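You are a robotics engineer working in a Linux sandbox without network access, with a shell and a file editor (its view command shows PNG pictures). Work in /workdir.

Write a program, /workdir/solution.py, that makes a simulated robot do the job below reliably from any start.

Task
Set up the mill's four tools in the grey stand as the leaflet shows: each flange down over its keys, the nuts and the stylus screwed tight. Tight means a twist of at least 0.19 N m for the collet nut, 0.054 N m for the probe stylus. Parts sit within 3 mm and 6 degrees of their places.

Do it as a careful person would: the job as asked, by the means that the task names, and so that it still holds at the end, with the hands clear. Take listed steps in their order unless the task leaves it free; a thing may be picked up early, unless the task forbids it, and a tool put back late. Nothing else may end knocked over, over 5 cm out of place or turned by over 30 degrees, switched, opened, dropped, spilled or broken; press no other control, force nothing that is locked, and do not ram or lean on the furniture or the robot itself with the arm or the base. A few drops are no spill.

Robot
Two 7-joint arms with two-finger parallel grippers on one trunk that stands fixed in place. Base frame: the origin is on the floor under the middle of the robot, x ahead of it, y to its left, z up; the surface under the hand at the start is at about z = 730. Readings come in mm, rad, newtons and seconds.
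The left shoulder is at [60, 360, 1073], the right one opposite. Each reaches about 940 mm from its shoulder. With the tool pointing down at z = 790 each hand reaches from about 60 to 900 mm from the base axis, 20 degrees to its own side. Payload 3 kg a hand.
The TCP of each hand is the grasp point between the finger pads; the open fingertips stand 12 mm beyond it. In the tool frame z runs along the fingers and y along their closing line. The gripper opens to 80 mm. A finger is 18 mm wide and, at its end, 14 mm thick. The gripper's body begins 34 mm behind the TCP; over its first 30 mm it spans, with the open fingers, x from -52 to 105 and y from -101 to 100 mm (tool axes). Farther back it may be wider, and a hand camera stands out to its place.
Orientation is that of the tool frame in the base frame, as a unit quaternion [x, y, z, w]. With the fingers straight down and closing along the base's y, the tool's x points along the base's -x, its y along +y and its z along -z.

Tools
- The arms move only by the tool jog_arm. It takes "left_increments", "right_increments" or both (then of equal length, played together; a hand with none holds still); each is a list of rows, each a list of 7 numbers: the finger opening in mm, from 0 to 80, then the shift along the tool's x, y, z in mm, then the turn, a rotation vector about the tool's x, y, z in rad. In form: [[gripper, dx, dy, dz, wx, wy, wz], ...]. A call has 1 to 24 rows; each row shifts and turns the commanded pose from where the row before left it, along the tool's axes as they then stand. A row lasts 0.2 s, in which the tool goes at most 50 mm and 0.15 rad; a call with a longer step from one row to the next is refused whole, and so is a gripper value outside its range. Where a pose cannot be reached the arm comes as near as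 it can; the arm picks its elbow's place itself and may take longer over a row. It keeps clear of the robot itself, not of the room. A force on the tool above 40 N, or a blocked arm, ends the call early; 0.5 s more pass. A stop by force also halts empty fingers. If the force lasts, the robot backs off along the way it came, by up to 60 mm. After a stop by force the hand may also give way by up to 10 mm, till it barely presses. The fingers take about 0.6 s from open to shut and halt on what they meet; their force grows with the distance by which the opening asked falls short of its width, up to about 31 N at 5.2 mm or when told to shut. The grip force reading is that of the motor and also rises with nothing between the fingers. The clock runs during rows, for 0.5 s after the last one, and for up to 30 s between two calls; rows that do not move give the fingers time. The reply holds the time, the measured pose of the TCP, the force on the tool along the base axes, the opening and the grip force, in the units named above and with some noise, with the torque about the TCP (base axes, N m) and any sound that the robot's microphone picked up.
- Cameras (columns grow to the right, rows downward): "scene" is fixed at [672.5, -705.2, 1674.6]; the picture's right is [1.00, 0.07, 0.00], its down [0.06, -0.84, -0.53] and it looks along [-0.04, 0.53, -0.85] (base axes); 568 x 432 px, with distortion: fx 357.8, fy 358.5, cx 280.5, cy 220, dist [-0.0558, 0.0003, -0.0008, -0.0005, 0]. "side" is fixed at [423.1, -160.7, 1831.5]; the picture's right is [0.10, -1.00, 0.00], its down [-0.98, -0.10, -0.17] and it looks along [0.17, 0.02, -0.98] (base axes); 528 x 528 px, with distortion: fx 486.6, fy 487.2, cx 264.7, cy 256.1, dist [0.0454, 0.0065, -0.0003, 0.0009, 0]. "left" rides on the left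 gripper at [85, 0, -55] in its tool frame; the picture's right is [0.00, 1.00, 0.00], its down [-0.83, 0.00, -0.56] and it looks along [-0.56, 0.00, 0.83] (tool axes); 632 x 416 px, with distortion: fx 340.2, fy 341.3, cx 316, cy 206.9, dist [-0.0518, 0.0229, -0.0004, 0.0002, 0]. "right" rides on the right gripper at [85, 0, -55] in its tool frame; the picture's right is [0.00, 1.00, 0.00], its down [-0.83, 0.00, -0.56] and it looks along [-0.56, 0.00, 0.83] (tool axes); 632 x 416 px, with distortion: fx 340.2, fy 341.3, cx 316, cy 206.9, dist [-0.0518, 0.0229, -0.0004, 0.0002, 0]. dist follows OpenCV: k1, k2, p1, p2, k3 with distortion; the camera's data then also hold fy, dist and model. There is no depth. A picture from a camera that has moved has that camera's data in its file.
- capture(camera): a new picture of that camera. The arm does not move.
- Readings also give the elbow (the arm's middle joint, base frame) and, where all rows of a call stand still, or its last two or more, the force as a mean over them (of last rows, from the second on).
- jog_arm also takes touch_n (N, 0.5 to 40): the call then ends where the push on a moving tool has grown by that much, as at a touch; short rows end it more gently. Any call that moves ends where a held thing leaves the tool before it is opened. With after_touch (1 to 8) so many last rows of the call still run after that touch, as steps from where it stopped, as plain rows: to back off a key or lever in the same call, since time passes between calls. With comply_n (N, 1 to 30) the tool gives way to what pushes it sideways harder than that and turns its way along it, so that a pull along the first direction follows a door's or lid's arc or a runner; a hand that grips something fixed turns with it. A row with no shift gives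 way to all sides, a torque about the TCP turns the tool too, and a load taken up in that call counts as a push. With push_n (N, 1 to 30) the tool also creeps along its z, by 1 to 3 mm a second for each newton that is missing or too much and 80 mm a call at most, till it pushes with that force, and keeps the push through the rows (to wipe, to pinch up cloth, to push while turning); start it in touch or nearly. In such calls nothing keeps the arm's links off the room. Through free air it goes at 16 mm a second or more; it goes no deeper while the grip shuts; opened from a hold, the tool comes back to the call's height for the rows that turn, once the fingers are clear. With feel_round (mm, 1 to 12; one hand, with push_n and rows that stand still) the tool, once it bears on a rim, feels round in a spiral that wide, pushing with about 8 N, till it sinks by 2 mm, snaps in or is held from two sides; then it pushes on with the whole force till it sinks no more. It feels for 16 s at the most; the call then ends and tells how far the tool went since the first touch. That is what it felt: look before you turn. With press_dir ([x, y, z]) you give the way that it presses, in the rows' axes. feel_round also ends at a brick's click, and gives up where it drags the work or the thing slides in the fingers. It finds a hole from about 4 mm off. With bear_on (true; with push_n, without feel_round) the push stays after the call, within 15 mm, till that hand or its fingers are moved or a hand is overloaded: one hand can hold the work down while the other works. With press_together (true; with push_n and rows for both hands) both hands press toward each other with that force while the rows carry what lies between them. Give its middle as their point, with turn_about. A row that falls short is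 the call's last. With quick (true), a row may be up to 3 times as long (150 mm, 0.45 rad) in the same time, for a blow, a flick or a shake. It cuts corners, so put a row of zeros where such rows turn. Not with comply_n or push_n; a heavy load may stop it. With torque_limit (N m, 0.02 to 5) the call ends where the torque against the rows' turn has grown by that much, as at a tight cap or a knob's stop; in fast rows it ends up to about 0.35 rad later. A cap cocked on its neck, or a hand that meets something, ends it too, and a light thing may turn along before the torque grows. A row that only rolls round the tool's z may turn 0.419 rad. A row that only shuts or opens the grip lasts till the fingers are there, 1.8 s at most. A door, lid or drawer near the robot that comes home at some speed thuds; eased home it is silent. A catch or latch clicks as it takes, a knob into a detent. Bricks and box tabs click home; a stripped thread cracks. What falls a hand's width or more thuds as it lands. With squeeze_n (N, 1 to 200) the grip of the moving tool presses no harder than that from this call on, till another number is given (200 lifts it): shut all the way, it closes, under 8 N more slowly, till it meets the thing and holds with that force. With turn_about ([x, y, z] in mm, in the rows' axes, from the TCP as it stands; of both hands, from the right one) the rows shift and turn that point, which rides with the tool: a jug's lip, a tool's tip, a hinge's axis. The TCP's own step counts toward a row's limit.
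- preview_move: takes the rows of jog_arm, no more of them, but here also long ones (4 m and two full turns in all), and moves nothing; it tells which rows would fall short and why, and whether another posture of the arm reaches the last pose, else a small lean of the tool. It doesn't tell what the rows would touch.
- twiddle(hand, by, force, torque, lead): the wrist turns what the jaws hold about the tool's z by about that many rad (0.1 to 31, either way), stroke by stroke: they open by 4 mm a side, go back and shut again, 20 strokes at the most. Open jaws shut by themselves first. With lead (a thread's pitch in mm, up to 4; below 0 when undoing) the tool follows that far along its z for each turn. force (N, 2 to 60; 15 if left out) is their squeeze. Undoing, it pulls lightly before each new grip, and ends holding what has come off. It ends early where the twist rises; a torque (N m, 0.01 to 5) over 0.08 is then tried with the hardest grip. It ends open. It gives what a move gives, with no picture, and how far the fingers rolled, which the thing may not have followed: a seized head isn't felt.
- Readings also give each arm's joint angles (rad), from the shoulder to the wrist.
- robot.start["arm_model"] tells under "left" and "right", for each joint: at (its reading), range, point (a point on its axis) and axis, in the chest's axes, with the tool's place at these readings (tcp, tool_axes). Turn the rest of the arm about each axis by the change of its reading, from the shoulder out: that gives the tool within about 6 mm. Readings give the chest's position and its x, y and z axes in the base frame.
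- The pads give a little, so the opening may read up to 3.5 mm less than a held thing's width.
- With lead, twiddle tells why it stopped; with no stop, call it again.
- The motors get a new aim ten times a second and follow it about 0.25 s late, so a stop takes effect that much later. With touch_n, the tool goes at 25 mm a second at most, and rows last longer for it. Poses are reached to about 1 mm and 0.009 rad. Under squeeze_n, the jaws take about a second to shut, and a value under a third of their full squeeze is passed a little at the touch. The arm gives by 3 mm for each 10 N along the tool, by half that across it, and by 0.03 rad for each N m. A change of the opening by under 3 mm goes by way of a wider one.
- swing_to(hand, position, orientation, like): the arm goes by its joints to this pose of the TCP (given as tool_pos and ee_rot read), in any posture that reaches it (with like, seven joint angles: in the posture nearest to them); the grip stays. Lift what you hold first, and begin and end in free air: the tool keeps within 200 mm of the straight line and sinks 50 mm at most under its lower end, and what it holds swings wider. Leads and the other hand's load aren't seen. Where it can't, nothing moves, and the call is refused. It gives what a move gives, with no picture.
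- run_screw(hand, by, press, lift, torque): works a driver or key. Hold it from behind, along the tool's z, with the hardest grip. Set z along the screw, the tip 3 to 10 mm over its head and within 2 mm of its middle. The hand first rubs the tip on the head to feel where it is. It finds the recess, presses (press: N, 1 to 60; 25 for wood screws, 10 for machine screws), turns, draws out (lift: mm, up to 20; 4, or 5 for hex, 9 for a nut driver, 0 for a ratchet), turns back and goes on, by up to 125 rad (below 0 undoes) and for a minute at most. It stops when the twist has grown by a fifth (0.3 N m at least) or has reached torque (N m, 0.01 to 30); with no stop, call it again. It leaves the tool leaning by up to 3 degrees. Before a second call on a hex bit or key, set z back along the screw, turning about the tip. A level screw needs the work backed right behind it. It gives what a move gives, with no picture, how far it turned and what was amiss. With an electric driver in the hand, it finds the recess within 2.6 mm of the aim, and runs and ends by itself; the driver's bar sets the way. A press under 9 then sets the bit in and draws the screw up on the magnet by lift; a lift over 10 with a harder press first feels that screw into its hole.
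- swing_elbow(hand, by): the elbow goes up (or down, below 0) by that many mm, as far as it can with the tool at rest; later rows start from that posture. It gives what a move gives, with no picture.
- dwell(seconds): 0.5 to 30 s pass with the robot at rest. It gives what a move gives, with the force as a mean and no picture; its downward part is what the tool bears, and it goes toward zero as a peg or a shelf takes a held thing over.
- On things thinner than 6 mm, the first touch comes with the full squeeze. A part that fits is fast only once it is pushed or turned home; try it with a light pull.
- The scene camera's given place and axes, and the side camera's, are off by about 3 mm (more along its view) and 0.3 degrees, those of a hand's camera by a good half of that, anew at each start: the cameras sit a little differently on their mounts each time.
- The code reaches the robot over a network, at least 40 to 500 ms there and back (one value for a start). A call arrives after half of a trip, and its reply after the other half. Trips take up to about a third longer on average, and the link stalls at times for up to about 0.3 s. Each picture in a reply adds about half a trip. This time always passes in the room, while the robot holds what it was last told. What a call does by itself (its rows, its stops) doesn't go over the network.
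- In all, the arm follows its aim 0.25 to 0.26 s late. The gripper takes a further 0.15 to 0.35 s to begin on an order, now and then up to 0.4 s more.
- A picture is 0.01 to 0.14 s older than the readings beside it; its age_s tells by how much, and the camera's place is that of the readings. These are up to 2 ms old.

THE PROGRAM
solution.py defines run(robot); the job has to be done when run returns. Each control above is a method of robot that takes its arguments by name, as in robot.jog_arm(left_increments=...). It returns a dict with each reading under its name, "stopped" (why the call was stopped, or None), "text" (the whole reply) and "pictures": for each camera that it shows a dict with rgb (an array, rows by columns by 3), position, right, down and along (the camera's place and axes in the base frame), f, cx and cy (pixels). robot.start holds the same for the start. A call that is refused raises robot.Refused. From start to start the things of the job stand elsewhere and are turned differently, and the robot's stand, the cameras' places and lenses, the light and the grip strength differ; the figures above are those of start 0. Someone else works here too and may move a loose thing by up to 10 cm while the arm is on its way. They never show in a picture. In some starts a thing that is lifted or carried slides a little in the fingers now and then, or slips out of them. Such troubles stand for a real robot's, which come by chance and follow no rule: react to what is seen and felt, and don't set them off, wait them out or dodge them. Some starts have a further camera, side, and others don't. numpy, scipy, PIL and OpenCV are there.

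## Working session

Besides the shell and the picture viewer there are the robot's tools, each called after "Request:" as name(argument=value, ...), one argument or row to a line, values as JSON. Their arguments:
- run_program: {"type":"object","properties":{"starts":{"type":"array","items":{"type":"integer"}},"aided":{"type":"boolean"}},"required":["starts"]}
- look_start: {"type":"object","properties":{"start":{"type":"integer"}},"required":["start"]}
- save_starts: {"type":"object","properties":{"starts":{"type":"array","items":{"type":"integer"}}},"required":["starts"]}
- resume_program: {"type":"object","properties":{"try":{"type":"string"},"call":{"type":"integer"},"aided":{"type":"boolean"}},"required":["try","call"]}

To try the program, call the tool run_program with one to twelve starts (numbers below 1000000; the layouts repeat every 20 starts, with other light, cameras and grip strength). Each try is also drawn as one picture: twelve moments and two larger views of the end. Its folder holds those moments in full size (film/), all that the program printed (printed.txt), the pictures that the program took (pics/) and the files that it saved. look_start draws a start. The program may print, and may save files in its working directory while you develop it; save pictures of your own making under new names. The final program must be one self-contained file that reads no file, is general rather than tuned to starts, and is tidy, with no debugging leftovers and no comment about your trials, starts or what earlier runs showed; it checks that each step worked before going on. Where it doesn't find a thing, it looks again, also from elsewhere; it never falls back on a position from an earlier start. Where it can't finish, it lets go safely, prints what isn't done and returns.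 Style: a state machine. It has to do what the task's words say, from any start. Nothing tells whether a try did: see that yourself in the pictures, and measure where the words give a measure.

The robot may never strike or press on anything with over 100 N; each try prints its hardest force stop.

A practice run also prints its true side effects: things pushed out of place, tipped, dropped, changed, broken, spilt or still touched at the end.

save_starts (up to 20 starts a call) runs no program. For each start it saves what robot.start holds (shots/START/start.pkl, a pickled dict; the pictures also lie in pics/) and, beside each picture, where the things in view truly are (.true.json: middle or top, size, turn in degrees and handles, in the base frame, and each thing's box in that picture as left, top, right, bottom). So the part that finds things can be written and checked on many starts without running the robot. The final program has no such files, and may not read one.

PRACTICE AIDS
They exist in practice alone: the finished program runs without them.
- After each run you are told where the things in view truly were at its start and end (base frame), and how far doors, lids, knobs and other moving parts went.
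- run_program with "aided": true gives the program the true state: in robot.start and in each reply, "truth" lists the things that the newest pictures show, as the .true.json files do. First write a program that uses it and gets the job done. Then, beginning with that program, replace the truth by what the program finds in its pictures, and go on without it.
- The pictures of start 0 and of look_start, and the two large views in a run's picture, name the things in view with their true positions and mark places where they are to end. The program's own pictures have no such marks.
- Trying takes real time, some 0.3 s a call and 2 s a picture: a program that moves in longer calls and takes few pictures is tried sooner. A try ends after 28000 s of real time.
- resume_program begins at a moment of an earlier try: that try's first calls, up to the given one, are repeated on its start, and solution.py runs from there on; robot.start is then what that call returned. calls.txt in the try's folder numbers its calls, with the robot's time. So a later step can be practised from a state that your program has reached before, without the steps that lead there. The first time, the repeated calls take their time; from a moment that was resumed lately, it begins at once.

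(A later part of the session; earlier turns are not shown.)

```bash
cd /workdir && cat runs/014_start4/printed.txt; grep -v '^   ' runs/014_start4/log.txt | cut -c1-330
```

```text
Trouble in lift (red collet): it slipped out of the fingers
Trouble in grasp (green collet): the fingers did not close on it
Trouble in lift (green collet): it slipped out of the fingers
clock 1098.6 calls 633 pictures 88
  CAL bench 732.3 [array([ 604.6, -512.3,  756.3]), array([599.9, 132.3, 824.3]), array([ 669.9, -190.1,  824.3])] [ 0.3 -0.   0.7 -1.2 -1.1  1.8] [ 0.2 -0.5  0.4]
  28.9 #17 STATE take_stock None att 0
  STOCK [('chuck', array([559.3,  90.6, 737.3])), ('chuck', array([640.9,  90.5, 737.3])), ('chuck', array([559.1, 172.6, 737.3])), ('probe', array([640.7, 172.8, 737.3])), ('red collet', array([ 547.1, -512. ,  748.3])), ('green collet', array([ 547.1, -569.8,  748.3])), ('blue collet', array([ 547.1, -454.3,  748.3])), ('end m
  37.3 #21 STATE choose None att 0
  37.3 #21 STATE locate ('chuck', 0) att 0
  refined score 0.58 -> 0.55 [640.5  90.5 736.4] tilt 0.4 floor 86
  SEEN True centre [640.7  90.8 810.5] foot z 737.3 tilt 0.0 bearing 0 slot 150.0 TRUE [641.0, 91.0, 808.0] yaw -30.0 tilt 0 z [735.0, 882.0]
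  47.6 #25 STATE judge ('chuck', 0) att 0
  47.6 #25 STATE grasp ('chuck', 0) att 1
  GRIP Pose(place=array([640.7,  90.8, 878.3]), yaw=np.float64(15.0), pitch=0.0) op 48.5 merit -0.0 hold Hold(foot=array([  0.,   0., 141.]), axis=array([ 0.,  0., -1.]), slot=np.float64(135.0)) Landing(yaw=np.float64(-45.042870761595225), last_yaw=np.float64(-45.042870761595225), short=np.float64(0.0)) 
  55.0 #30 STATE lift ('chuck', 0) att 1
  59.5 #31 STATE carry ('chuck', 0) att 1
  64.2 #32 STATE insert ('chuck', 0) att 1
  HELD [ -1.5  -0.  140.7] pitch 0.0 foot [668.  -68.8 841.4] centre [668.1 -68.4 914.6] TRUE [669.0, -69.0, 912.0] yaw -90.0 tilt 0 z [839.0, 986.0]
  entered True [670.  -67.1 824.3] height -86.8
  76.2 #39 STATE verify ('chuck', 0) att 1
  refined score 0.58 -> 0.53 [670.3 -66.4 736.6] tilt 0.1 floor 86
  SEEN True centre [669.9 -66.3 810.5] foot z 737.3 tilt 0.0 bearing 0 slot 90.5 TRUE [670.0, -66.0, 808.0] yaw -90.0 tilt 0 z [735.0, 882.0]
  80.4 #43 STATE judge ('chuck', 0) att 1
  80.4 #43 STATE choose ('chuck', 0) att 1
  80.4 #43 STATE locate ('chuck', 1) att 0
  refined score 0.58 -> 0.59 [558.9  89.9 736.9] tilt 0.5 floor 86
  SEEN True centre [558.7  91.  810.5] foot z 737.3 tilt 0.0 bearing 0 slot 54.5 TRUE [559.0, 91.0, 808.0] yaw -125.0 tilt 0 z [735.0, 882.0]
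  85.8 #47 STATE judge ('chuck', 1) att 0
  85.8 #47 STATE grasp ('chuck', 1) att 1
  GRIP Pose(place=array([558.7,  91. , 878.3]), yaw=np.float64(9.5), pitch=0.0) op 48.5 merit -0.1 hold Hold(foot=array([  0.,   0., 141.]), axis=array([ 0.,  0., -1.]), slot=np.float64(45.0)) Landing(yaw=np.float64(44.957129238404775), last_yaw=np.float64(44.957129238404775), short=np.float64(0.0)) 
  93.6 #52 STATE lift ('chuck', 1) att 1
  98.3 #53 STATE carry ('chuck', 1) att 1
 102.8 #54 STATE insert ('chuck', 1) att 1
  HELD [  1.2   0.  141.6] pitch 0.0 foot [ 670.8 -148.5  842.4] centre [ 671.1 -148.2  915.6] TRUE [672.0, -147.0, 913.0] yaw -90.0 tilt 1 z [839.0, 987.0]
  entered True [ 669.9 -149.1  824.3] height -86.8
 114.7 #61 STATE verify ('chuck', 1) att 1
  refined score 0.52 -> 0.51 [ 670.1 -149.9  736.2] tilt 0.5 floor 86
  SEEN True centre [ 670.2 -149.1  810.5] foot z 737.3 tilt 0.0 bearing 0 slot 90.0 TRUE [670.0, -149.0, 808.0] yaw -90.0 tilt 0 z [735.0, 882.0]
 118.9 #65 STATE judge ('chuck', 1) att 1
 118.9 #65 STATE choose ('chuck', 1) att 1
 118.9 #65 STATE locate ('chuck', 2) att 0
  refined score 0.62 -> 0.62 [558.6 173.2 736.7] tilt 0.3 floor 86
  SEEN True centre [558.7 172.8 810.5] foot z 737.3 tilt 0.0 bearing 0 slot 115.0 TRUE [559.0, 173.0, 808.0] yaw -65.0 tilt 0 z [735.0, 882.0]
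 125.0 #69 STATE judge ('chuck', 2) att 0
 125.0 #69 STATE grasp ('chuck', 2) att 1
  GRIP Pose(place=array([558.7, 172.8, 878.3]), yaw=np.float64(10.0), pitch=0.0) op 48.5 merit -0.1 hold Hold(foot=array([  0.,   0., 141.]), axis=array([ 0.,  0., -1.]), slot=np.float64(105.0)) Landing(yaw=np.float64(-15.042870761595225), last_yaw=np.float64(-15.042870761595225), short=np.float64(0.0)) 
 131.9 #74 STATE lift ('chuck', 2) att 1
 136.4 #75 STATE carry ('chuck', 2) att 1
 141.6 #76 STATE insert ('chuck', 2) att 1
  HELD [  0.3   0.  140.9] pitch 0.0 foot [ 671.7 -233.4  841.9] centre [ 671.8 -233.2  915.1] TRUE [673.0, -233.0, 912.0] yaw -90.0 tilt 1 z [838.0, 987.0]
  HELD [  0.3   0.  140.9] pitch 0.0 foot [ 669.7 -230.4  741.9] centre [ 669.9 -230.   815.1] TRUE [670.0, -230.0, 812.0] yaw -90.0 tilt 0 z [739.0, 886.0]
  entered True [ 669.9 -231.1  824.3] height -86.4
 155.3 #85 STATE verify ('chuck', 2) att 1
  refined score 0.50 -> 0.51 [ 669.  -231.5  736.2] tilt 0.7 floor 86
  SEEN True centre [ 669.7 -230.7  810.5] foot z 737.3 tilt 0.0 bearing 0 slot 89.5 TRUE [670.0, -230.0, 808.0] yaw -91.0 tilt 0 z [735.0, 882.0]
 159.4 #89 STATE judge ('chuck', 2) att 1
 159.4 #89 STATE choose ('chuck', 2) att 1
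 159.4 #89 STATE locate ('probe', 3) att 0
  refined score 0.50 -> 0.50 [641.  173.3 737.5] tilt 0.3 floor 86
  SEEN True centre [640.7 172.8 820. ] foot z 737.3 tilt 0.0 bearing 0 slot 105.0 TRUE [641.0, 173.0, 818.0] yaw -75.0 tilt 0 z [735.0, 901.0]
 165.5 #93 STATE judge ('probe', 3) att 0
 165.5 #93 STATE grasp ('probe', 3) att 1
  GRIP Pose(place=array([640.7, 172.8, 878.3]), yaw=np.float64(30.0), pitch=0.0) op 60.5 merit -0.1 hold Hold(foot=array([  0.,   0., 141.]), axis=array([ 0.,  0., -1.]), slot=np.float64(75.0)) Landing(yaw=np.float64(14.957129238404775), last_yaw=np.float64(14.957129238404775), short=np.float64(0.0)) 
 173.9 #98 STATE lift ('probe', 3) att 1
 178.6 #99 STATE carry ('probe', 3) att 1
 185.4 #101 STATE insert ('probe', 3) att 1
  HELD [ -0.   0. 141.] pitch 0.0 foot [ 666.6 -313.6  843.8] centre [ 666.1 -313.3  926.6] TRUE [667.0, -313.0, 923.0] yaw -88.0 tilt 1 z [840.0, 1006.0]
  HELD [ -0.   0. 141.] pitch 0.0 foot [ 670.3 -313.4  743.7] centre [ 669.7 -313.3  826.5] TRUE [670.0, -313.0, 823.0] yaw -88.0 tilt 0 z [740.0, 907.0]
  entered True [ 669.8 -313.1  824.3] height -85.5
 198.4 #110 STATE verify ('probe', 3) att 1
  refined score 0.54 -> 0.54 [ 669.4 -313.5  737.1] tilt 0.1 floor 86
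  SEEN True centre [ 669.7 -313.4  820. ] foot z 737.3 tilt 0.0 bearing 0 slot 89.5 TRUE [670.0, -313.0, 818.0] yaw -91.0 tilt 0 z [735.0, 901.0]
 202.9 #114 STATE judge ('probe', 3) att 1
 202.9 #114 STATE choose ('probe', 3) att 1
 202.9 #114 STATE locate ('red collet', 0) att 0
  refined score 0.66 -> 0.66 [ 546.7 -512.8  747.3] tilt 1.1 floor 7
  SEEN True centre [ 546.4 -512.1  765.5] foot z 748.3 tilt 0.0 bearing 0 slot None TRUE [547.0, -512.0, 763.0] yaw -90.0 tilt 0 z [746.0, 781.0]
 208.9 #118 STATE judge ('red collet', 0) att 0
 208.9 #118 STATE grasp ('red collet', 0) att 1
  GRIP Pose(place=array([ 546.4, -512.1,  783.3]), yaw=np.float64(20.0), pitch=0.0) op 42 merit -0.0 hold Hold(foot=array([ 0.,  0., 35.]), axis=array([ 0.,  0., -1.]), slot=None) Landing(yaw=np.float64(-0.4434320591282557), last_yaw=np.float64(-0.4434320591282557), short=np.float64(0.0)) 
 215.6 #123 STATE lift ('red collet', 0) att 1
  TROUBLE Dropped('it slipped out of the fingers')
 217.1 #124 STATE recover ('red collet', 0) att 1
 219.2 #126 STATE locate ('red collet', 0) att 2
  refined score 0.69 -> 0.69 [ 547.3 -512.3  747.5] tilt 1.2 floor 7
  SEEN True centre [ 546.9 -511.6  765.5] foot z 748.3 tilt 0.0 bearing 0 slot None TRUE [547.0, -512.0, 763.0] yaw -87.0 tilt 0 z [746.0, 781.0]
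 224.2 #130 STATE judge ('red collet', 0) att 2
 224.2 #130 STATE grasp ('red collet', 0) att 3
  GRIP Pose(place=array([ 546.9, -511.6,  783.3]), yaw=np.float64(20.0), pitch=0.0) op 42 merit -0.0 hold Hold(foot=array([ 0.,  0., 35.]), axis=array([ 0.,  0., -1.]), slot=None) Landing(yaw=np.float64(-0.4434320591282557), last_yaw=np.float64(-0.4434320591282557), short=np.float64(0.0)) 
 231.8 #135 STATE lift ('red collet', 0) att 3
 233.3 #136 STATE carry ('red collet', 0) att 3
 240.3 #138 STATE insert ('red collet', 0) att 3
  HELD [-0.9 -0.  34.5] pitch 0.0 foot [673.4 -67.7 901.1] centre [673.4 -67.7 918.4] TRUE [673.0, -68.0, 916.0] yaw -107.0 tilt 0 z [898.0, 934.0]
  entered True [670.  -66.6 824.3] height 39.3
 247.4 #144 STATE verify ('red collet', 0) att 3
  refined score 0.71 -> 0.71 [668.8 -67.5 861.6] tilt 1.6 floor 21.5
  SEEN True centre [669.5 -66.9 879. ] foot z 861.8 tilt 0.0 bearing 0 slot None TRUE [670.0, -67.0, 878.0] yaw -107.0 tilt 0 z [860.0, 895.0]
 251.5 #148 STATE judge ('red collet', 0) att 3
 251.5 #148 STATE choose ('red collet', 0) att 3
 251.5 #148 STATE locate ('green collet', 1) att 0
  refined score 0.66 -> 0.63 [ 547.  -570.5  747.7] tilt 0.8 floor 7
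  SEEN True centre [ 546.6 -570.3  765.5] foot z 748.3 tilt 0.0 bearing 0 slot None TRUE [547.0, -570.0, 763.0] yaw -90.0 tilt 0 z [746.0, 781.0]
 258.6 #152 STATE judge ('green collet', 1) att 0
 258.6 #152 STATE grasp ('green collet', 1) att 1
  GRIP Pose(place=array([ 546.6, -570.3,  783.3]), yaw=np.float64(20.0), pitch=0.0) op 42 merit -0.0 hold Hold(foot=array([ 0.,  0., 35.]), axis=array([ 0.,  0., -1.]), slot=None) Landing(yaw=np.float64(2.6706619062495207), last_yaw=np.float64(2.6706619062495207), short=np.float64(0.0)) 
  TROUBLE Trouble('the fingers did not close on it')
 264.7 #157 STATE recover ('green collet', 1) att 1
 267.0 #159 STATE locate ('green collet', 1) att 2
  refined score 0.65 -> 0.64 [ 547.1 -570.5  747.5] tilt 1.2 floor 7
  SEEN True centre [ 546.8 -569.9  765.5] foot z 748.3 tilt 0.0 bearing 0 slot None TRUE [547.0, -570.0, 763.0] yaw -88.0 tilt 0 z [746.0, 781.0]
 271.6 #163 STATE judge ('green collet', 1) att 2
 271.6 #163 STATE grasp ('green collet', 1) att 3
  GRIP Pose(place=array([ 546.8, -569.9,  783.3]), yaw=np.float64(20.0), pitch=0.0) op 42 merit -0.0 hold Hold(foot=array([ 0.,  0., 35.]), axis=array([ 0.,  0., -1.]), slot=None) Landing(yaw=np.float64(2.6706619062495207), last_yaw=np.float64(2.6706619062495207), short=np.float64(0.0)) 
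 279.4 #168 STATE lift ('green collet', 1) att 3
  TROUBLE Dropped('it slipped out of the fingers')
 280.9 #169 STATE recover ('green collet', 1) att 3
 283.0 #171 STATE locate ('green collet', 1) att 4
  refined score 0.67 -> 0.65 [ 546.9 -570.7  747.5] tilt 0.4 floor 7
  SEEN True centre [ 546.5 -570.5  765.5] foot z 748.3 tilt 0.0 bearing 0 slot None TRUE [547.0, -570.0, 763.0] yaw -86.0 tilt 0 z [746.0, 781.0]
 287.8 #175 STATE judge ('green collet', 1) att 4
 287.8 #175 STATE grasp ('green collet', 1) att 5
  GRIP Pose(place=array([ 546.5, -570.5,  783.3]), yaw=np.float64(20.0), pitch=0.0) op 42 merit -0.0 hold Hold(foot=array([ 0.,  0., 35.]), axis=array([ 0.,  0., -1.]), slot=None) Landing(yaw=np.float64(2.6706619062495207), last_yaw=np.float64(2.6706619062495207), short=np.float64(0.0)) 
 295.6 #180 STATE lift ('green collet', 1) att 5
 297.1 #181 STATE carry ('green collet', 1) att 5
 304.1 #183 STATE insert ('green collet', 1) att 5
  HELD [ 0.   0.  36.3] pitch 0.0 foot [ 674.  -151.2  899.9] centre [ 673.9 -151.3  917.1] TRUE [674.0, -151.0, 917.0] yaw -104.0 tilt 0 z [899.0, 934.0]
  entered True [ 670.1 -149.1  824.3] height 35.8
 311.2 #189 STATE verify ('green collet', 1) att 5
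  refined score 0.67 -> 0.67 [ 670.7 -148.7  861.3] tilt 0.5 floor 21.5
  SEEN True centre [ 670.4 -148.7  878.5] foot z 861.3 tilt 0.0 bearing 0 slot None TRUE [671.0, -149.0, 878.0] yaw -104.0 tilt 0 z [860.0, 895.0]
 315.8 #193 STATE judge ('green collet', 1) att 5
 315.8 #193 STATE choose ('green collet', 1) att 5
 315.8 #193 STATE locate ('blue collet', 2) att 0
  refined score 0.58 -> 0.55 [ 546.1 -454.5  747.9] tilt 0.9 floor 7
  SEEN True centre [ 546.3 -454.1  765.5] foot z 748.3 tilt 0.0 bearing 0 slot None TRUE [547.0, -454.0, 763.0] yaw -90.0 tilt 0 z [746.0, 781.0]
 321.9 #197 STATE judge ('blue collet', 2) att 0
 321.9 #197 STATE grasp ('blue collet', 2) att 1
  GRIP Pose(place=array([ 546.3, -454.1,  783.3]), yaw=np.float64(20.0), pitch=0.0) op 42 merit -0.0 hold Hold(foot=array([ 0.,  0., 35.]), axis=array([ 0.,  0., -1.]), slot=None) Landing(yaw=np.float64(-4.437165040025562), last_yaw=np.float64(-4.437165040025562), short=np.float64(0.0)) 
 328.5 #202 STATE lift ('blue collet', 2) att 1
 330.0 #203 STATE carry ('blue collet', 2) att 1
 335.1 #204 STATE insert ('blue collet', 2) att 1
  HELD [ 0.5  0.  34.2] pitch 0.0 foot [ 670.5 -233.6  902.3] centre [ 670.3 -233.6  919.5] TRUE [671.0, -233.0, 917.0] yaw -114.0 tilt 0 z [899.0, 935.0]
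  entered True [ 669.8 -230.8  824.3] height 38.0
 342.2 #210 STATE verify ('blue collet', 2) att 1
  refined score 0.61 -> 0.67 [ 670.5 -231.5  861.4] tilt 2.1 floor 21.5
  SEEN True centre [ 670.9 -230.3  878.2] foot z 861.0 tilt 0.0 bearing 0 slot None TRUE [670.0, -230.0, 878.0] yaw -113.0 tilt 0 z [860.0, 895.0]
 346.3 #214 STATE judge ('blue collet', 2) att 1
 346.3 #214 STATE choose ('blue collet', 2) att 1
 346.3 #214 STATE locate ('end mill', 0) att 0
  refined score 0.51 -> 0.50 [ 666.9 -446.2  735.7] tilt 0.2 floor 19
  SEEN True centre [ 666.9 -446.5  773.3] foot z 736.3 tilt 0.0 bearing 0 slot None TRUE [667.0, -446.0, 771.0] yaw -90.0 tilt 0 z [734.0, 808.0]
 352.4 #218 STATE judge ('end mill', 0) att 0
 352.4 #218 STATE grasp ('end mill', 0) att 1
  GRIP Pose(place=array([ 666.9, -446.5,  800.3]), yaw=np.float64(30.0), pitch=0.0) op 33 merit -0.1 hold Hold(foot=array([ 0.,  0., 64.]), axis=array([ 0.,  0., -1.]), slot=None) Landing(yaw=np.float64(-0.4535992719261941), last_yaw=np.float64(-0.4535992719261941), short=np.float64(0.0)) 
 360.0 #223 STATE lift ('end mill', 0) att 1
 361.9 #224 STATE carry ('end mill', 0) att 1
 369.2 #226 STATE insert ('end mill', 0) att 1
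  HELD [-0.4  0.  63.9] pitch 0.0 foot [673.7 -68.3 913.6] centre [673.6 -68.3 950.6] TRUE [674.0, -68.0, 948.0] yaw -121.0 tilt 0 z [911.0, 985.0]
  entered True [669.7 -66.8 824.3] height 37.9
 377.5 #232 STATE verify ('end mill', 0) att 1
  refined score 0.44 -> 0.42 [669.5 -67.3 861.3] tilt 0.7 floor 34
  SEEN True centre [670.2 -67.1 898.3] foot z 861.3 tilt 0.0 bearing 0 slot None TRUE [671.0, -67.0, 897.0] yaw -121.0 tilt 0 z [860.0, 934.0]
 382.1 #236 STATE judge ('end mill', 0) att 1
 382.1 #236 STATE choose ('end mill', 0) att 1
 382.1 #236 STATE locate ('chamfer mill', 1) att 0
  refined score 0.63 -> 0.60 [ 667.2 -490.   735.1] tilt 0.4 floor 19
  SEEN True centre [ 666.8 -490.2  771.3] foot z 736.3 tilt 0.0 bearing 0 slot None TRUE [667.0, -490.0, 769.0] yaw -90.0 tilt 0 z [734.0, 804.0]
 390.0 #240 STATE judge ('chamfer mill', 1) att 0
 390.0 #240 STATE grasp ('chamfer mill', 1) att 1
  GRIP Pose(place=array([ 666.8, -490.2,  796.3]), yaw=np.float64(30.0), pitch=0.0) op 29 merit -0.1 hold Hold(foot=array([ 0.,  0., 60.]), axis=array([ 0.,  0., -1.]), slot=None) Landing(yaw=np.float64(2.6830030717323154), last_yaw=np.float64(2.6830030717323154), short=np.float64(0.0)) 
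 397.0 #245 STATE lift ('chamfer mill', 1) att 1
 398.9 #246 STATE carry ('chamfer mill', 1) att 1
 405.9 #248 STATE insert ('chamfer mill', 1) att 1
  HELD [ 0.4  0.  62.8] pitch 0.0 foot [ 673.2 -149.3  913.1] centre [ 673.  -149.3  948.1] TRUE [673.0, -149.0, 947.0] yaw -119.0 tilt 0 z [912.0, 982.0]
  entered True [ 670.2 -148.9  824.3] height 36.4
 414.2 #254 STATE verify ('chamfer mill', 1) att 1
  refined score 0.40 -> 0.41 [ 667.9 -149.1  860.3] tilt 2.1 floor 34
  SEEN True centre [ 670.1 -149.4  895.3] foot z 860.3 tilt 0.0 bearing 0 slot None TRUE [670.0, -149.0, 895.0] yaw -118.0 tilt 0 z [860.0, 930.0]
 418.9 #258 STATE judge ('chamfer mill', 1) att 1
 418.9 #258 STATE choose ('chamfer mill', 1) att 1
 418.9 #258 STATE locate ('drill', 2) att 0
  refined score 0.40 -> 0.39 [ 667.7 -534.1  735.6] tilt 0.8 floor 19
  SEEN True centre [ 666.8 -534.2  776.3] foot z 736.3 tilt 0.0 bearing 0 slot None TRUE [667.0, -534.0, 774.0] yaw -90.0 tilt 0 z [734.0, 814.0]
 426.5 #262 STATE judge ('drill', 2) att 0
 426.5 #262 STATE grasp ('drill', 2) att 1
  GRIP Pose(place=array([ 666.8, -534.2,  806.3]), yaw=np.float64(20.0), pitch=0.0) op 25 merit -0.0 hold Hold(foot=array([ 0.,  0., 70.]), axis=array([ 0.,  0., -1.]), slot=None) Landing(yaw=np.float64(-4.427576999160863), last_yaw=np.float64(-4.427576999160863), short=np.float64(0.0)) 
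 434.3 #267 STATE lift ('drill', 2) att 1
 436.2 #268 STATE carry ('drill', 2) att 1
 443.2 #270 STATE insert ('drill', 2) att 1
  HELD [-0.  0. 69.] pitch 0.0 foot [ 671.2 -229.   911.9] centre [ 671.3 -229.   951.9] TRUE [671.0, -229.0, 949.0] yaw -114.0 tilt 0 z [909.0, 989.0]
  HELD [-0.  0. 69.] pitch 0.0 foot [ 670.4 -231.1  895.8] centre [ 670.5 -231.1  935.8] TRUE [671.0, -231.0, 933.0] yaw -114.0 tilt 0 z [893.0, 973.0]
  entered False [ 670.3 -230.6  824.3] height 71.5
  entered False [ 671.5 -230.6  824.3] height 71.8
  entered True [ 670.9 -229.5  824.3] height 38.5
 457.4 #283 STATE verify ('drill', 2) att 1
  refined score 0.38 -> 0.38 [ 670.5 -230.5  861.9] tilt 1.0 floor 34
  SEEN True centre [ 669.6 -230.8  901.9] foot z 861.9 tilt 0.0 bearing 0 slot None TRUE [670.0, -231.0, 900.0] yaw -114.0 tilt 0 z [860.0, 940.0]
 462.1 #287 STATE judge ('drill', 2) att 1
 462.1 #287 STATE choose ('drill', 2) att 1
 462.1 #287 STATE locate ('nut', 0) att 0
  refined score 0.61 -> 0.62 [ 607.  -448.3  756. ] tilt 0.6 floor -1
  SEEN True centre [ 606.8 -448.5  768.5] foot z 756.3 tilt 0.0 bearing 0 slot None TRUE [607.0, -448.0, 766.0] yaw -90.0 tilt 0 z [754.0, 779.0]
 469.2 #291 STATE judge ('nut', 0) att 0
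 469.2 #291 STATE grasp ('nut', 0) att 1
  GRIP Pose(place=array([ 606.8, -448.5,  781.3]), yaw=np.float64(40.0), pitch=0.0) op 59 merit -0.1 hold Hold(foot=array([ 0.,  0., 25.]), axis=array([ 0.,  0., -1.]), slot=None) Landing(yaw=np.float64(213.66465874111793), last_yaw=np.float64(-78.33534125888208), short=np.float64(0.0)) 
 476.6 #296 STATE lift ('nut', 0) att 1
 477.6 #297 STATE carry ('nut', 0) att 1
 490.5 #300 STATE insert ('nut', 0) att 1
  HELD [-0.  -0.  24.6] pitch 0.0 foot [673.4 -67.1 953. ] centre [673.4 -67.  965.3] TRUE [673.0, -67.0, 963.0] yaw 83.0 tilt 0 z [950.0, 975.0]
  entered True [670.  -66.9 824.3] height 55.8
 500.2 #305 STATE screw ('nut', 0) att 1
  STROKES (Hold(foot=array([ 0.,  0., 25.]), axis=array([ 0.,  0., -1.]), slot=None), array([670. , -66.9, 878.1]), Landing(yaw=np.float64(213.66465874111793), last_yaw=np.float64(-78.33534125888208), short=np.float64(3.8218994140625453)))
 578.4 #341 STATE verify ('nut', 0) att 1
  refined score 0.35 -> 0.36 [670.1 -66.8 873.8] tilt 0.9 floor -1
  SEEN True centre [670. -67. 886.] foot z 873.7 tilt 0.0 bearing 0 slot None TRUE [670.0, -67.0, 884.0] yaw 83.0 tilt 0 z [872.0, 897.0]
 583.1 #345 STATE judge ('nut', 0) att 1
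 583.1 #345 STATE choose ('nut', 0) att 1
 583.1 #345 STATE locate ('nut', 1) att 0
  refined score 0.61 -> 0.62 [ 607.  -511.9  755.6] tilt 0.4 floor -1
  SEEN True centre [ 606.7 -512.2  768.5] foot z 756.3 tilt 0.0 bearing 0 slot None TRUE [607.0, -512.0, 766.0] yaw -90.0 tilt 0 z [754.0, 779.0]
 591.5 #349 STATE judge ('nut', 1) att 0
 591.5 #349 STATE grasp ('nut', 1) att 1
  GRIP Pose(place=array([ 606.7, -512.2,  781.3]), yaw=np.float64(40.0), pitch=0.0) op 59 merit -0.1 hold Hold(foot=array([ 0.,  0., 25.]), axis=array([ 0.,  0., -1.]), slot=None) Landing(yaw=np.float64(159.06615067808258), last_yaw=np.float64(19.06615067808258), short=np.float64(0.0)) 
 598.4 #354 STATE lift ('nut', 1) att 1
 599.5 #355 STATE carry ('nut', 1) att 1
 610.5 #357 STATE insert ('nut', 1) att 1
  HELD [-0.5 -0.  24. ] pitch 0.0 foot [ 670.5 -149.3  943.8] centre [ 670.5 -149.3  956.1] TRUE [670.0, -149.0, 954.0] yaw 29.0 tilt 0 z [941.0, 966.0]
  entered True [ 670.1 -149.1  824.3] height 55.6
 619.7 #362 STATE screw ('nut', 1) att 1
  STROKES (Hold(foot=array([ 0.,  0., 25.]), axis=array([ 0.,  0., -1.]), slot=None), array([ 670.1, -149.1,  874.3]), Landing(yaw=np.float64(159.06615067808258), last_yaw=np.float64(23.06615067808258), short=np.float64(0.0)))
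 736.4 #434 STATE verify ('nut', 1) att 1
  refined score 0.44 -> 0.42 [ 670.1 -149.8  874. ] tilt 0.4 floor -1
  SEEN True centre [ 670.1 -149.8  886.2] foot z 874.0 tilt 0.0 bearing 0 slot None TRUE [670.0, -150.0, 885.0] yaw 29.0 tilt 0 z [872.0, 897.0]
 740.6 #438 STATE judge ('nut', 1) att 1
 740.6 #438 STATE choose ('nut', 1) att 1
 740.6 #438 STATE locate ('nut', 2) att 0
  refined score 0.63 -> 0.63 [ 599.4 -570.5  755.8] tilt 0.4 floor -1
  SEEN True centre [ 599.1 -570.6  768.5] foot z 756.3 tilt 0.0 bearing 0 slot None TRUE [599.0, -571.0, 766.0] yaw -91.0 tilt 0 z [754.0, 779.0]
 748.7 #442 STATE judge ('nut', 2) att 0
 748.7 #442 STATE grasp ('nut', 2) att 1
  GRIP Pose(place=array([ 601.8, -569.6,  772.1]), yaw=np.float64(20.0), pitch=np.float64(-35.0)) op 59.0 merit 10.2 hold Hold(foot=array([-6.7, -0. , 14.6]), axis=array([ 0.6,  0. , -0.8]), slot=None) Landing(yaw=np.float64(3.968213858860139), last_yaw=np.float64(-72.03178614113986), short=np.float64(0.0)) 
  cpu plan_grip 13.1
  cpu grasp 13.3
 769.7 #447 STATE lift ('nut', 2) att 1
 770.8 #448 STATE carry ('nut', 2) att 1
 777.8 #450 STATE insert ('nut', 2) att 1
  HELD [-5.7  0.  12.5] pitch -34.8 foot [ 668.7 -231.9  961.4] centre [ 668.7 -231.9  973.7] TRUE [669.0, -232.0, 970.0] yaw -107.0 tilt 0 z [957.0, 983.0]
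  entered True [ 669.9 -230.7  824.3] height 57.8
 787.9 #456 STATE screw ('nut', 2) att 1
  STROKES (Hold(foot=array([-9.8, -0. , 21.9]), axis=array([ 0.6,  0. , -0.8]), slot=None), array([ 669.9, -230.7,  874.3]), Landing(yaw=np.float64(7.968213858860139), last_yaw=np.float64(-68.03178614113986), short=np.float64(0.0)))
 981.8 #565 STATE verify ('nut', 2) att 1
  refined score 0.40 -> 0.40 [ 670.  -231.1  873.7] tilt 0.5 floor -1
  SEEN True centre [ 669.9 -231.2  885.9] foot z 873.7 tilt 0.0 bearing 0 slot None TRUE [670.0, -231.0, 885.0] yaw -106.0 tilt 0 z [872.0, 897.0]
 987.3 #569 STATE judge ('nut', 2) att 1
 987.3 #569 STATE choose ('nut', 2) att 1
 987.3 #569 STATE locate ('stylus', 3) att 0
  refined score 0.49 -> 0.44 [ 667.2 -578.8  748.2] tilt 0.6 floor 6
  SEEN True centre [ 666.8 -578.8  773.6] foot z 749.3 tilt 0.0 bearing 0 slot None TRUE [667.0, -578.0, 771.0] yaw -90.0 tilt 0 z [747.0, 796.0]
 994.9 #573 STATE judge ('stylus', 3) att 0
 994.9 #573 STATE grasp ('stylus', 3) att 1
  GRIP Pose(place=array([ 666.8, -578.8,  771.3]), yaw=np.float64(20.0), pitch=0.0) op 31 merit -0.0 hold Hold(foot=array([ 0.,  0., 22.]), axis=array([ 0.,  0., -1.]), slot=None) Landing(yaw=np.float64(192.38142911772346), last_yaw=np.float64(-99.61857088227654), short=np.float64(0.0)) 
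1003.1 #578 STATE lift ('stylus', 3) att 1
1004.6 #579 STATE carry ('stylus', 3) att 1
1015.0 #581 STATE insert ('stylus', 3) att 1
  HELD [ 0.3  0.  22. ] pitch 0.0 foot [ 667.9 -313.8  918.7] centre [ 667.9 -313.7  943.1] TRUE [667.0, -313.0, 941.0] yaw 83.0 tilt 2 z [917.0, 966.0]
  entered True [ 669.7 -313.3  824.3] height 74.0
1022.5 #586 STATE screw ('stylus', 3) att 1
  STROKES (Hold(foot=array([ 0.,  0., 22.]), axis=array([ 0.,  0., -1.]), slot=None), array([ 669.7, -313.3,  896.3]), Landing(yaw=np.float64(192.38142911772346), last_yaw=np.float64(-99.61857088227654), short=np.float64(0.0)))
1091.7 #627 STATE verify ('stylus', 3) att 1
  refined score 0.54 -> 0.49 [ 670.2 -313.2  895.5] tilt 0.3 floor 6
  SEEN True centre [ 670.1 -313.3  919.9] foot z 895.5 tilt 0.0 bearing 0 slot None TRUE [670.0, -313.0, 919.0] yaw 83.0 tilt 0 z [894.0, 943.0]
1096.3 #631 STATE judge ('stylus', 3) att 1
1096.3 #631 STATE choose ('stylus', 3) att 1
1096.3 #631 STATE finish ('stylus', 3) att 1
```

```bash
cd /workdir && L=runs/014_start4/log.txt; sed -n 1,25p $L | cut -c1-260; echo ...; grep -n -E '#(12[0-6]|15[3-9]|16[4-9]) ' $L | cut -c1-330; echo; grep -n -i 'force on\|40 N\|blocked' $L | cut -c1-400
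```

```text
   0.0 #0 STATE survey None att 0
      3.4 #2 5  [ 601.  -478.6 1100.1] yaw 0 p -20 F [0.4, 0.5, -0.3] Tz 0.02 op 80.0 j7 -0.201 
      3.4 #3 picture 0
      5.7 #4 7  [ 601.3 -178.6 1100.7] yaw 0 p -20 F [-0.1, -0.3, 0.5] Tz 0.02 op 80.0 j7 0.295 
      5.7 #5 picture 1
      7.9 #6 7  [ 590.   89. 1099.] yaw -0 p -20 F [1.0, -0.3, 0.1] Tz -0.05 op 80.0 j7 0.719 
      7.9 #7 picture 2
   7.9 #7 STATE calibrate None att 0
     12.4 #8 11  [ 643.3 -191.9  859.9] yaw 0 p -0 F [0.9, -0.2, -0.6] Tz -0.03 op 0.0 j7 0.314 
     15.2 #9 18 {'touch_n': 4} [ 644.1 -192.1  836.3] yaw 0 p -0 F [0.0, 1.4, -0.7] Tz -0.01 op 0.0 j7 0.316 ['stopped in row 11 (right hand): the force on the tool changed by as much as was asked; the commanded pose now ']
     18.4 #10 12  [ 671.9 -167.8  931.6] yaw -88 p -0 F [-0.3, 0.5, 0.6] Tz 0.01 op 79.6 j7 1.772 
     18.4 #11 picture 3
     22.0 #12 13  [ 648.9 -195.4  931.9] yaw 10 p 0 F [-0.1, 0.2, -0.3] Tz 0.02 op 79.6 j7 0.124 
     22.0 #13 picture 4
     25.4 #14 13  [ 678.7 -214.8  931.8] yaw -253 p 0 F [0.0, -0.2, -0.1] Tz -0.04 op 79.6 j7 -1.536 
     25.4 #15 picture 5
     28.9 #16 13  [ 693.6 -181.8  933.1] yaw -156 p -0 F [-0.7, -0.1, 0.2] Tz 0.03 op 79.6 j7 -3.07 
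     28.9 #17 picture 6
  CAL bench 732.3 [array([ 604.6, -512.3,  756.3]), array([599.9, 132.3, 824.3]), array([ 669.9, -190.1,  824.3])] [ 0.3 -0.   0.7 -1.2 -1.1  1.8] [ 0.2 -0.5  0.4]
  28.9 #17 STATE take_stock None att 0
     34.4 #18 19  [ 594.  -533.1  927. ] yaw 60 p -10 F [0.3, 0.5, -0.1] Tz 0.01 op 79.6 j7 -1.15 
     34.4 #19 picture 7
     37.3 #20 10  [ 582.3 -505.7  927.8] yaw -15 p -10 F [-0.3, 0.2, 0.4] Tz 0.01 op 79.6 j7 -0.016 
     37.3 #21 picture 8
  STOCK [('chuck', array([559.3,  90.6, 737.3])), ('chuck', array([640.9,  90.5, 737.3])), ('chuck', array([559.1, 172.6, 737.3])), ('probe', array([640.7, 172.8, 737.3])), ('red collet', array([ 547.1, -512. ,  748.3])), ('green collet', array([ 547.1, -569.8
...
192:    211.2 #120 2  [ 544.8 -511.5  811.1] yaw 19 p -0 F [0.1, -0.2, -0.6] Tz 0.01 op 41.9 j7 -0.71 
193:    212.4 #121 3 {'touch_n': 6} [ 544.9 -511.   796.3] yaw 19 p -0 F [0.4, 0.4, 0.3] Tz 0.04 op 41.9 j7 -0.716 
194:    213.8 #122 4 {'touch_n': 6} [ 546.1 -511.2  783.4] yaw 19 p -0 F [0.4, -0.1, 0.2] Tz 0.0 op 41.9 j7 -0.721 
195:    215.6 #123 1  [ 545.4 -512.2  783.4] yaw 19 p -0 F [-0.2, -0.1, 0.1] Tz 0.0 op 23.5 j7 -0.723 
196: 215.6 #123 STATE lift ('red collet', 0) att 1
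197:    217.1 #124 4 {'touch_n': 22} [ 545.7 -511.3  799.1] yaw 19 p -0 F [0.5, -0.7, -0.3] Tz 0.0 op 0.3 j7 -0.714 
199: 217.1 #124 STATE recover ('red collet', 0) att 1
200:    218.3 #125 1  [ 545.7 -511.3  799.1] yaw 19 p -0 F [0.5, -0.5, 0.4] Tz 0.0 op 9.9 j7 -0.714 
201:    219.2 #126 1  [ 546.2 -511.6  809.2] yaw 19 p -0 F [0.3, 0.2, -1.2] Tz -0.02 op 9.9 j7 -0.709 
202: 219.2 #126 STATE locate ('red collet', 0) att 2
249:    260.7 #154 4  [ 542.8 -569.7  814.2] yaw 20 p -0 F [0.3, -0.2, 0.1] Tz -0.01 op 41.4 j7 -0.911 
250:    262.0 #155 3 {'touch_n': 6} [ 542.5 -570.1  799.3] yaw 20 p -0 F [0.6, 0.4, 1.2] Tz 0.02 op 41.4 j7 -0.923 
251:    263.6 #156 5 {'touch_n': 6} [ 545.5 -569.5  782.8] yaw 20 p -0 F [0.2, 1.0, -1.1] Tz -0.02 op 41.4 j7 -0.932 
252:    264.7 #157 1  [ 545.4 -569.3  783. ] yaw 20 p -0 F [0.2, -0.8, -0.2] Tz 0.02 op 39.1 j7 -0.932 ['stopped in row 1 (right hand): the force on the tool passed its limit at 40 N (the readings are from after the']
254: 264.7 #157 STATE recover ('green collet', 1) att 1
255:    266.1 #158 1  [ 545.5 -569.5  783.1] yaw 20 p -0 F [0.0, -0.1, 0.1] Tz 0.02 op 48.5 j7 -0.932 
256:    267.0 #159 1  [ 544.8 -570.3  803.3] yaw 20 p -0 F [-0.4, -0.2, -0.7] Tz -0.03 op 48.5 j7 -0.916 
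257: 267.0 #159 STATE locate ('green collet', 1) att 2
267:    275.0 #165 10  [ 546.5 -569.4  812.8] yaw 20 p -0 F [-0.1, -1.0, 0.3] Tz -0.04 op 42.2 j7 -0.899 
268:    276.2 #166 3 {'touch_n': 6} [ 546.6 -569.8  797.9] yaw 19 p -0 F [0.4, 0.8, 0.6] Tz 0.02 op 42.2 j7 -0.906 
269:    277.7 #167 4 {'touch_n': 6} [ 546.1 -570.   783.3] yaw 19 p -0 F [-0.2, 0.3, 0.8] Tz -0.06 op 42.2 j7 -0.918 
270:    279.4 #168 1  [ 545.7 -569.9  783.4] yaw 19 p -0 F [-0.6, 0.0, 0.1] Tz 0.01 op 23.6 j7 -0.918 
271: 279.4 #168 STATE lift ('green collet', 1) att 3
272:    280.9 #169 4 {'touch_n': 22} [ 545.5 -570.1  798.9] yaw 19 p -0 F [1.0, -0.8, 0.2] Tz 0.0 op 0.0 j7 -0.906 
274: 280.9 #169 STATE recover ('green collet', 1) att 3

10:     15.2 #9 18 {'touch_n': 4} [ 644.1 -192.1  836.3] yaw 0 p -0 F [0.0, 1.4, -0.7] Tz -0.01 op 0.0 j7 0.316 ['stopped in row 11 (right hand): the force on the tool changed by as much as was asked; the commanded pose now ']
51:     73.9 #37 4 {'touch_n': 6} [669.  -65.2 878.2] yaw -45 p -0 F [0.1, -0.2, -7.8] Tz 0.0 op 30.1 j7 1.283 ['stopped in row 4 (right hand): the force on the tool changed by as much as was asked; the commanded pose now l']
88:    112.3 #59 4 {'touch_n': 6} [ 671.  -148.1  879.1] yaw 45 p 0 F [-0.9, 1.0, -8.3] Tz -0.03 op 30.5 j7 -0.354 ['stopped in row 4 (right hand): the force on the tool changed by as much as was asked; the commanded pose now l']
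125:    150.7 #81 4 {'touch_n': 6} [ 670.4 -229.7  882.8] yaw -15 p -0 F [0.2, 0.6, -9.3] Tz 0.0 op 30.3 j7 0.469 ['stopped in row 3 (right hand): the force on the tool changed by as much as was asked; the commanded pose now l']
166:    194.4 #106 4 {'touch_n': 6} [ 669.1 -313.3  884.7] yaw 14 p 0 F [1.6, 0.2, -9.4] Tz -0.07 op 43.5 j7 -0.216 ['stopped in row 3 (right hand): the force on the tool changed by as much as was asked; the commanded pose now l']
226:    245.1 #142 9 {'touch_n': 4} [668.8 -67.2 898.1] yaw -1 p -0 F [-0.5, -0.4, -1.4] Tz 0.04 op 23.6 j7 0.431 ['stopped in row 9 (right hand): the force on the tool changed by as much as was asked; the commanded pose now l']
252:    264.7 #157 1  [ 545.4 -569.3  783. ] yaw 20 p -0 F [0.2, -0.8, -0.2] Tz 0.02 op 39.1 j7 -0.932 ['stopped in row 1 (right hand): the force on the tool passed its limit at 40 N (the readings are from after the']
301:    309.1 #187 9 {'touch_n': 4} [ 670.3 -148.7  896.4] yaw 2 p -0 F [0.8, 0.7, 0.4] Tz 0.0 op 23.5 j7 0.223 ['stopped in row 9 (right hand): the force on the tool changed by as much as was asked; the commanded pose now l']
337:    340.0 #208 9 {'touch_n': 4} [ 670.4 -230.4  896.5] yaw -5 p -0 F [0.0, -0.8, -0.6] Tz 0.01 op 24.1 j7 0.182 ['stopped in row 9 (right hand): the force on the tool changed by as much as was asked; the commanded pose now l']
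374:    374.9 #230 13 {'touch_n': 4} [669.6 -66.7 926.1] yaw -1 p 0 F [-0.4, 0.4, -0.9] Tz -0.01 op 15.9 j7 0.347 ['stopped in row 13 (right hand): the force on the tool changed by as much as was asked; the commanded pose now ']
411:    411.9 #252 14 {'touch_n': 4} [ 670.6 -148.8  923.5] yaw 2 p 0 F [-0.2, -0.6, 0.7] Tz -0.03 op 11.4 j7 0.122 ['stopped in row 14 (right hand): the force on the tool changed by as much as was asked; the commanded pose now ']
448:    446.9 #274 13 {'touch_n': 4} [ 670.6 -231.1  964.8] yaw -5 p -0 F [-0.5, -0.4, -0.9] Tz -0.01 op 7.0 j7 0.164 ['stopped in row 4 (right hand): the force on the tool changed by as much as was asked; the commanded pose now l']
454:    450.2 #278 13 {'touch_n': 4} [ 671.4 -231.3  965.1] yaw -5 p -0 F [-0.7, 0.2, 0.4] Tz 0.0 op 7.0 j7 0.166 ['stopped in row 3 (right hand): the force on the tool changed by as much as was asked; the commanded pose now l']
458:    455.1 #281 13 {'touch_n': 4} [ 672.3 -230.8  931.8] yaw -5 p 0 F [0.8, 0.7, -0.5] Tz 0.02 op 7.0 j7 0.15 ['stopped in row 13 (right hand): the force on the tool changed by as much as was asked; the commanded pose now ']
496:    496.6 #304 4 {'touch_n': 4} [670.3 -66.5 905.2] yaw -146 p -0 F [-0.1, 0.0, -0.2] Tz 0.06 op 41.2 j7 -3.304 ['stopped in row 4 (right hand): the force on the tool changed by as much as was asked; the commanded pose now l']
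569:    616.0 #361 4 {'touch_n': 4} [ 671.  -149.1  904.5] yaw -201 p 0 F [0.2, 0.7, 1.3] Tz 0.02 op 41.2 j7 -2.618 ['stopped in row 4 (right hand): the force on the tool changed by as much as was asked; the commanded pose now l']
680:    784.0 #454 4 {'touch_n': 4} [ 672.1 -230.3  895.8] yaw 4 p -35 F [1.5, -0.1, -0.7] Tz -0.04 op 41.4 j7 -0.159 ['stopped in row 4 (right hand): the force on the tool changed by as much as was asked; the commanded pose now l']
682:    787.9 #456 2 {'touch_n': 4} [ 670.4 -232.2  895.6] yaw -72 p -35 F [0.9, 0.6, 0.2] Tz -0.09 op 41.4 j7 0.717 ['stopped in row 2 (right hand): the force on the tool changed by as much as was asked; the commanded pose now l']
827:   1018.9 #585 4 {'touch_n': 4} [ 670.1 -313.3  920.6] yaw -167 p -0 F [3.6, -0.1, -0.4] Tz 0.03 op 13.2 j7 -3.464 ['stopped in row 4 (right hand): the force on the tool changed by as much as was asked; the commanded pose now l']
```

```bash
cd /workdir && L=runs/014_start7/log.txt; grep -E 'CAL|TROUBLE|entered|cpu|HELD' $L | cut -c1-220; sed -n 1,22p $L | cut -c1-260
```

```text
  CAL bench 732.4 [array([ 605.2, -511.4,  756.4]), array([599.7, 132.6, 824.4]), array([ 670.1, -189.8,  824.4])] [ 0.   0.3 -2.5 -0.6  0.4 -1.1] [-0.5 -0.1  0.3]
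  HELD [ -0.4   0.  140.3] pitch 0.0 foot [670.8 -66.7 842.4] centre [670.7 -66.8 915.6] TRUE [671.0, -67.0, 914.0] yaw -90.0 tilt 0 z [840.0, 987.0]
  entered True [670.1 -66.8 824.4] height -87.0
  TROUBLE Dropped('it slipped out of the fingers')
  HELD [  0.5   0.  141.2] pitch 0.0 foot [ 668.4 -147.6  843.8] centre [ 668.5 -147.7  917. ] TRUE [669.0, -148.0, 914.0] yaw -90.0 tilt 0 z [841.0, 988.0]
  entered True [ 670.1 -148.8  824.4] height -87.0
  HELD [  0.6   0.  141.2] pitch 0.0 foot [ 669.4 -232.7  842.4] centre [ 669.7 -232.5  915.6] TRUE [671.0, -233.0, 914.0] yaw -90.0 tilt 0 z [840.0, 988.0]
  entered True [ 670.1 -230.8  824.4] height -86.9
  HELD [ -1.3   0.  141. ] pitch 0.0 foot [ 668.4 -314.7  841.8] centre [ 668.5 -315.   924.6] TRUE [669.0, -315.0, 923.0] yaw -90.0 tilt 0 z [839.0, 1006.0]
  entered True [ 670.1 -312.8  824.4] height -87.0
  HELD [ 0.1 -0.  34.8] pitch 0.0 foot [670.2 -63.8 902.4] centre [670.2 -63.8 919.7] TRUE [670.0, -64.0, 918.0] yaw -109.0 tilt 0 z [900.0, 935.0]
  entered True [670.2 -66.4 824.4] height 37.9
  HELD [-0.3 -0.  35.1] pitch 0.0 foot [ 670.6 -147.8  902.3] centre [ 670.5 -147.9  919.6] TRUE [671.0, -148.0, 918.0] yaw -107.0 tilt 0 z [900.0, 935.0]
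  entered True [ 670.3 -148.9  824.4] height 37.9
  HELD [-0.1 -0.  34.9] pitch 0.0 foot [ 671.7 -230.7  900.7] centre [ 671.7 -230.7  918. ] TRUE [672.0, -231.0, 916.0] yaw -114.0 tilt 0 z [898.0, 934.0]
  entered True [ 670.2 -231.3  824.4] height 38.2
  HELD [-0.6 -0.  65.2] pitch 0.0 foot [669.2 -62.3 916.5] centre [669.5 -62.3 953.5] TRUE [669.0, -62.0, 951.0] yaw -121.0 tilt 0 z [914.0, 988.0]
  HELD [-0.6 -0.  65.2] pitch 0.0 foot [670.1 -66.5 873.5] centre [670.  -66.7 910.5] TRUE [670.0, -67.0, 908.0] yaw -121.0 tilt 0 z [871.0, 945.0]
  entered True [670.  -66.4 824.4] height 49.1
  HELD [-1.   0.  60.2] pitch 0.0 foot [ 668.  -148.8  915. ] centre [ 667.8 -148.8  950. ] TRUE [668.0, -149.0, 948.0] yaw -117.0 tilt 0 z [913.0, 983.0]
  entered True [ 670.3 -148.9  824.4] height 38.0
  HELD [ 1.2  0.  59.9] pitch 0.0 foot [ 669.9 -149.2  913.3] centre [ 669.9 -149.3  948.3] TRUE [670.0, -149.0, 948.0] yaw -136.0 tilt 1 z [913.0, 983.0]
  entered True [ 670.3 -148.9  824.4] height 35.8
  HELD [ 0.1  0.  69.5] pitch 0.0 foot [ 669.7 -233.6  913.4] centre [ 669.4 -233.4  953.4] TRUE [670.0, -233.0, 951.0] yaw -114.0 tilt 0 z [911.0, 991.0]
  entered True [ 670.4 -231.2  824.4] height 37.9
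  HELD [ 0.2  0.  24.9] pitch 0.0 foot [669.9 -65.5 954. ] centre [669.9 -65.5 966.2] TRUE [670.0, -65.0, 964.0] yaw 84.0 tilt 0 z [951.0, 976.0]
  entered True [670.  -66.4 824.4] height 55.4
  HELD [-0.4 -0.  24. ] pitch 0.0 foot [ 671.3 -149.5  946.9] centre [ 671.2 -149.6  959.1] TRUE [671.0, -150.0, 957.0] yaw 47.0 tilt 0 z [944.0, 970.0]
  entered True [ 670.2 -149.   824.4] height 55.7
  cpu plan_grip 12.6
  cpu grasp 12.8
  HELD [-6.3  0.  13.3] pitch -34.8 foot [ 670.  -231.7  961.9] centre [ 670.  -231.8  974.1] TRUE [670.0, -231.0, 972.0] yaw -119.0 tilt 0 z [959.0, 984.0]
  entered True [ 670.4 -231.3  824.4] height 55.8
  HELD [-0.2  0.  21.9] pitch 0.0 foot [ 670.2 -313.5  920.9] centre [ 670.3 -313.4  945.3] TRUE [670.0, -313.0, 943.0] yaw 86.0 tilt 0 z [919.0, 968.0]
  entered True [ 670.2 -312.9  824.4] height 74.4
   0.0 #0 STATE survey None att 0
      4.9 #2 6  [ 600.  -481.3 1097.8] yaw 0 p -20 F [0.5, -0.5, 0.5] Tz 0.02 op 80.2 j7 -0.206 
      4.9 #3 picture 0
      7.5 #4 7  [ 600.9 -180.5 1098.6] yaw 0 p -20 F [0.0, -1.1, 0.3] Tz -0.01 op 80.2 j7 0.29 
      7.5 #5 picture 1
     10.0 #6 7  [ 589.2   90.3 1099.9] yaw 0 p -20 F [-0.1, -0.5, 1.1] Tz -0.02 op 80.2 j7 0.716 
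     10.0 #7 picture 2
  10.0 #7 STATE calibrate None att 0
     14.7 #8 11  [ 643.  -190.1  858.6] yaw 0 p -0 F [0.5, 0.1, 0.4] Tz 0.03 op 0.1 j7 0.314 
     17.8 #9 18 {'touch_n': 4} [ 643.4 -189.5  836.4] yaw 0 p 0 F [0.4, 0.0, -0.3] Tz -0.04 op 0.1 j7 0.319 ['stopped in row 12 (right hand): the force on the tool changed by as much as was asked; the commanded pose now ']
     21.7 #10 12  [ 669.7 -166.5  930.4] yaw -87 p 0 F [0.6, 0.0, -0.7] Tz 0.0 op 79.7 j7 1.763 
     21.7 #11 picture 3
     25.5 #12 13  [ 647.3 -193.6  931.2] yaw 10 p 0 F [0.2, 0.3, -0.8] Tz 0.02 op 79.7 j7 0.119 
     25.5 #13 picture 4
     29.2 #14 13  [ 677.9 -213.   930.9] yaw -253 p -0 F [0.3, -0.5, -1.5] Tz -0.02 op 79.7 j7 -1.536 
     29.2 #15 picture 5
     33.0 #16 13  [ 693.4 -180.1  931.1] yaw -156 p -0 F [0.1, -0.1, 0.0] Tz -0.03 op 79.7 j7 -3.068 
     33.0 #17 picture 6
  CAL bench 732.4 [array([ 605.2, -511.4,  756.4]), array([599.7, 132.6, 824.4]), array([ 670.1, -189.8,  824.4])] [ 0.   0.3 -2.5 -0.6  0.4 -1.1] [-0.5 -0.1  0.3]
  33.0 #17 STATE take_stock None att 0
     38.7 #18 19  [ 594.6 -532.4  925. ] yaw 60 p -10 F [0.7, 0.4, -0.8] Tz 0.03 op 79.7 j7 -1.148 
     38.7 #19 picture 7
```

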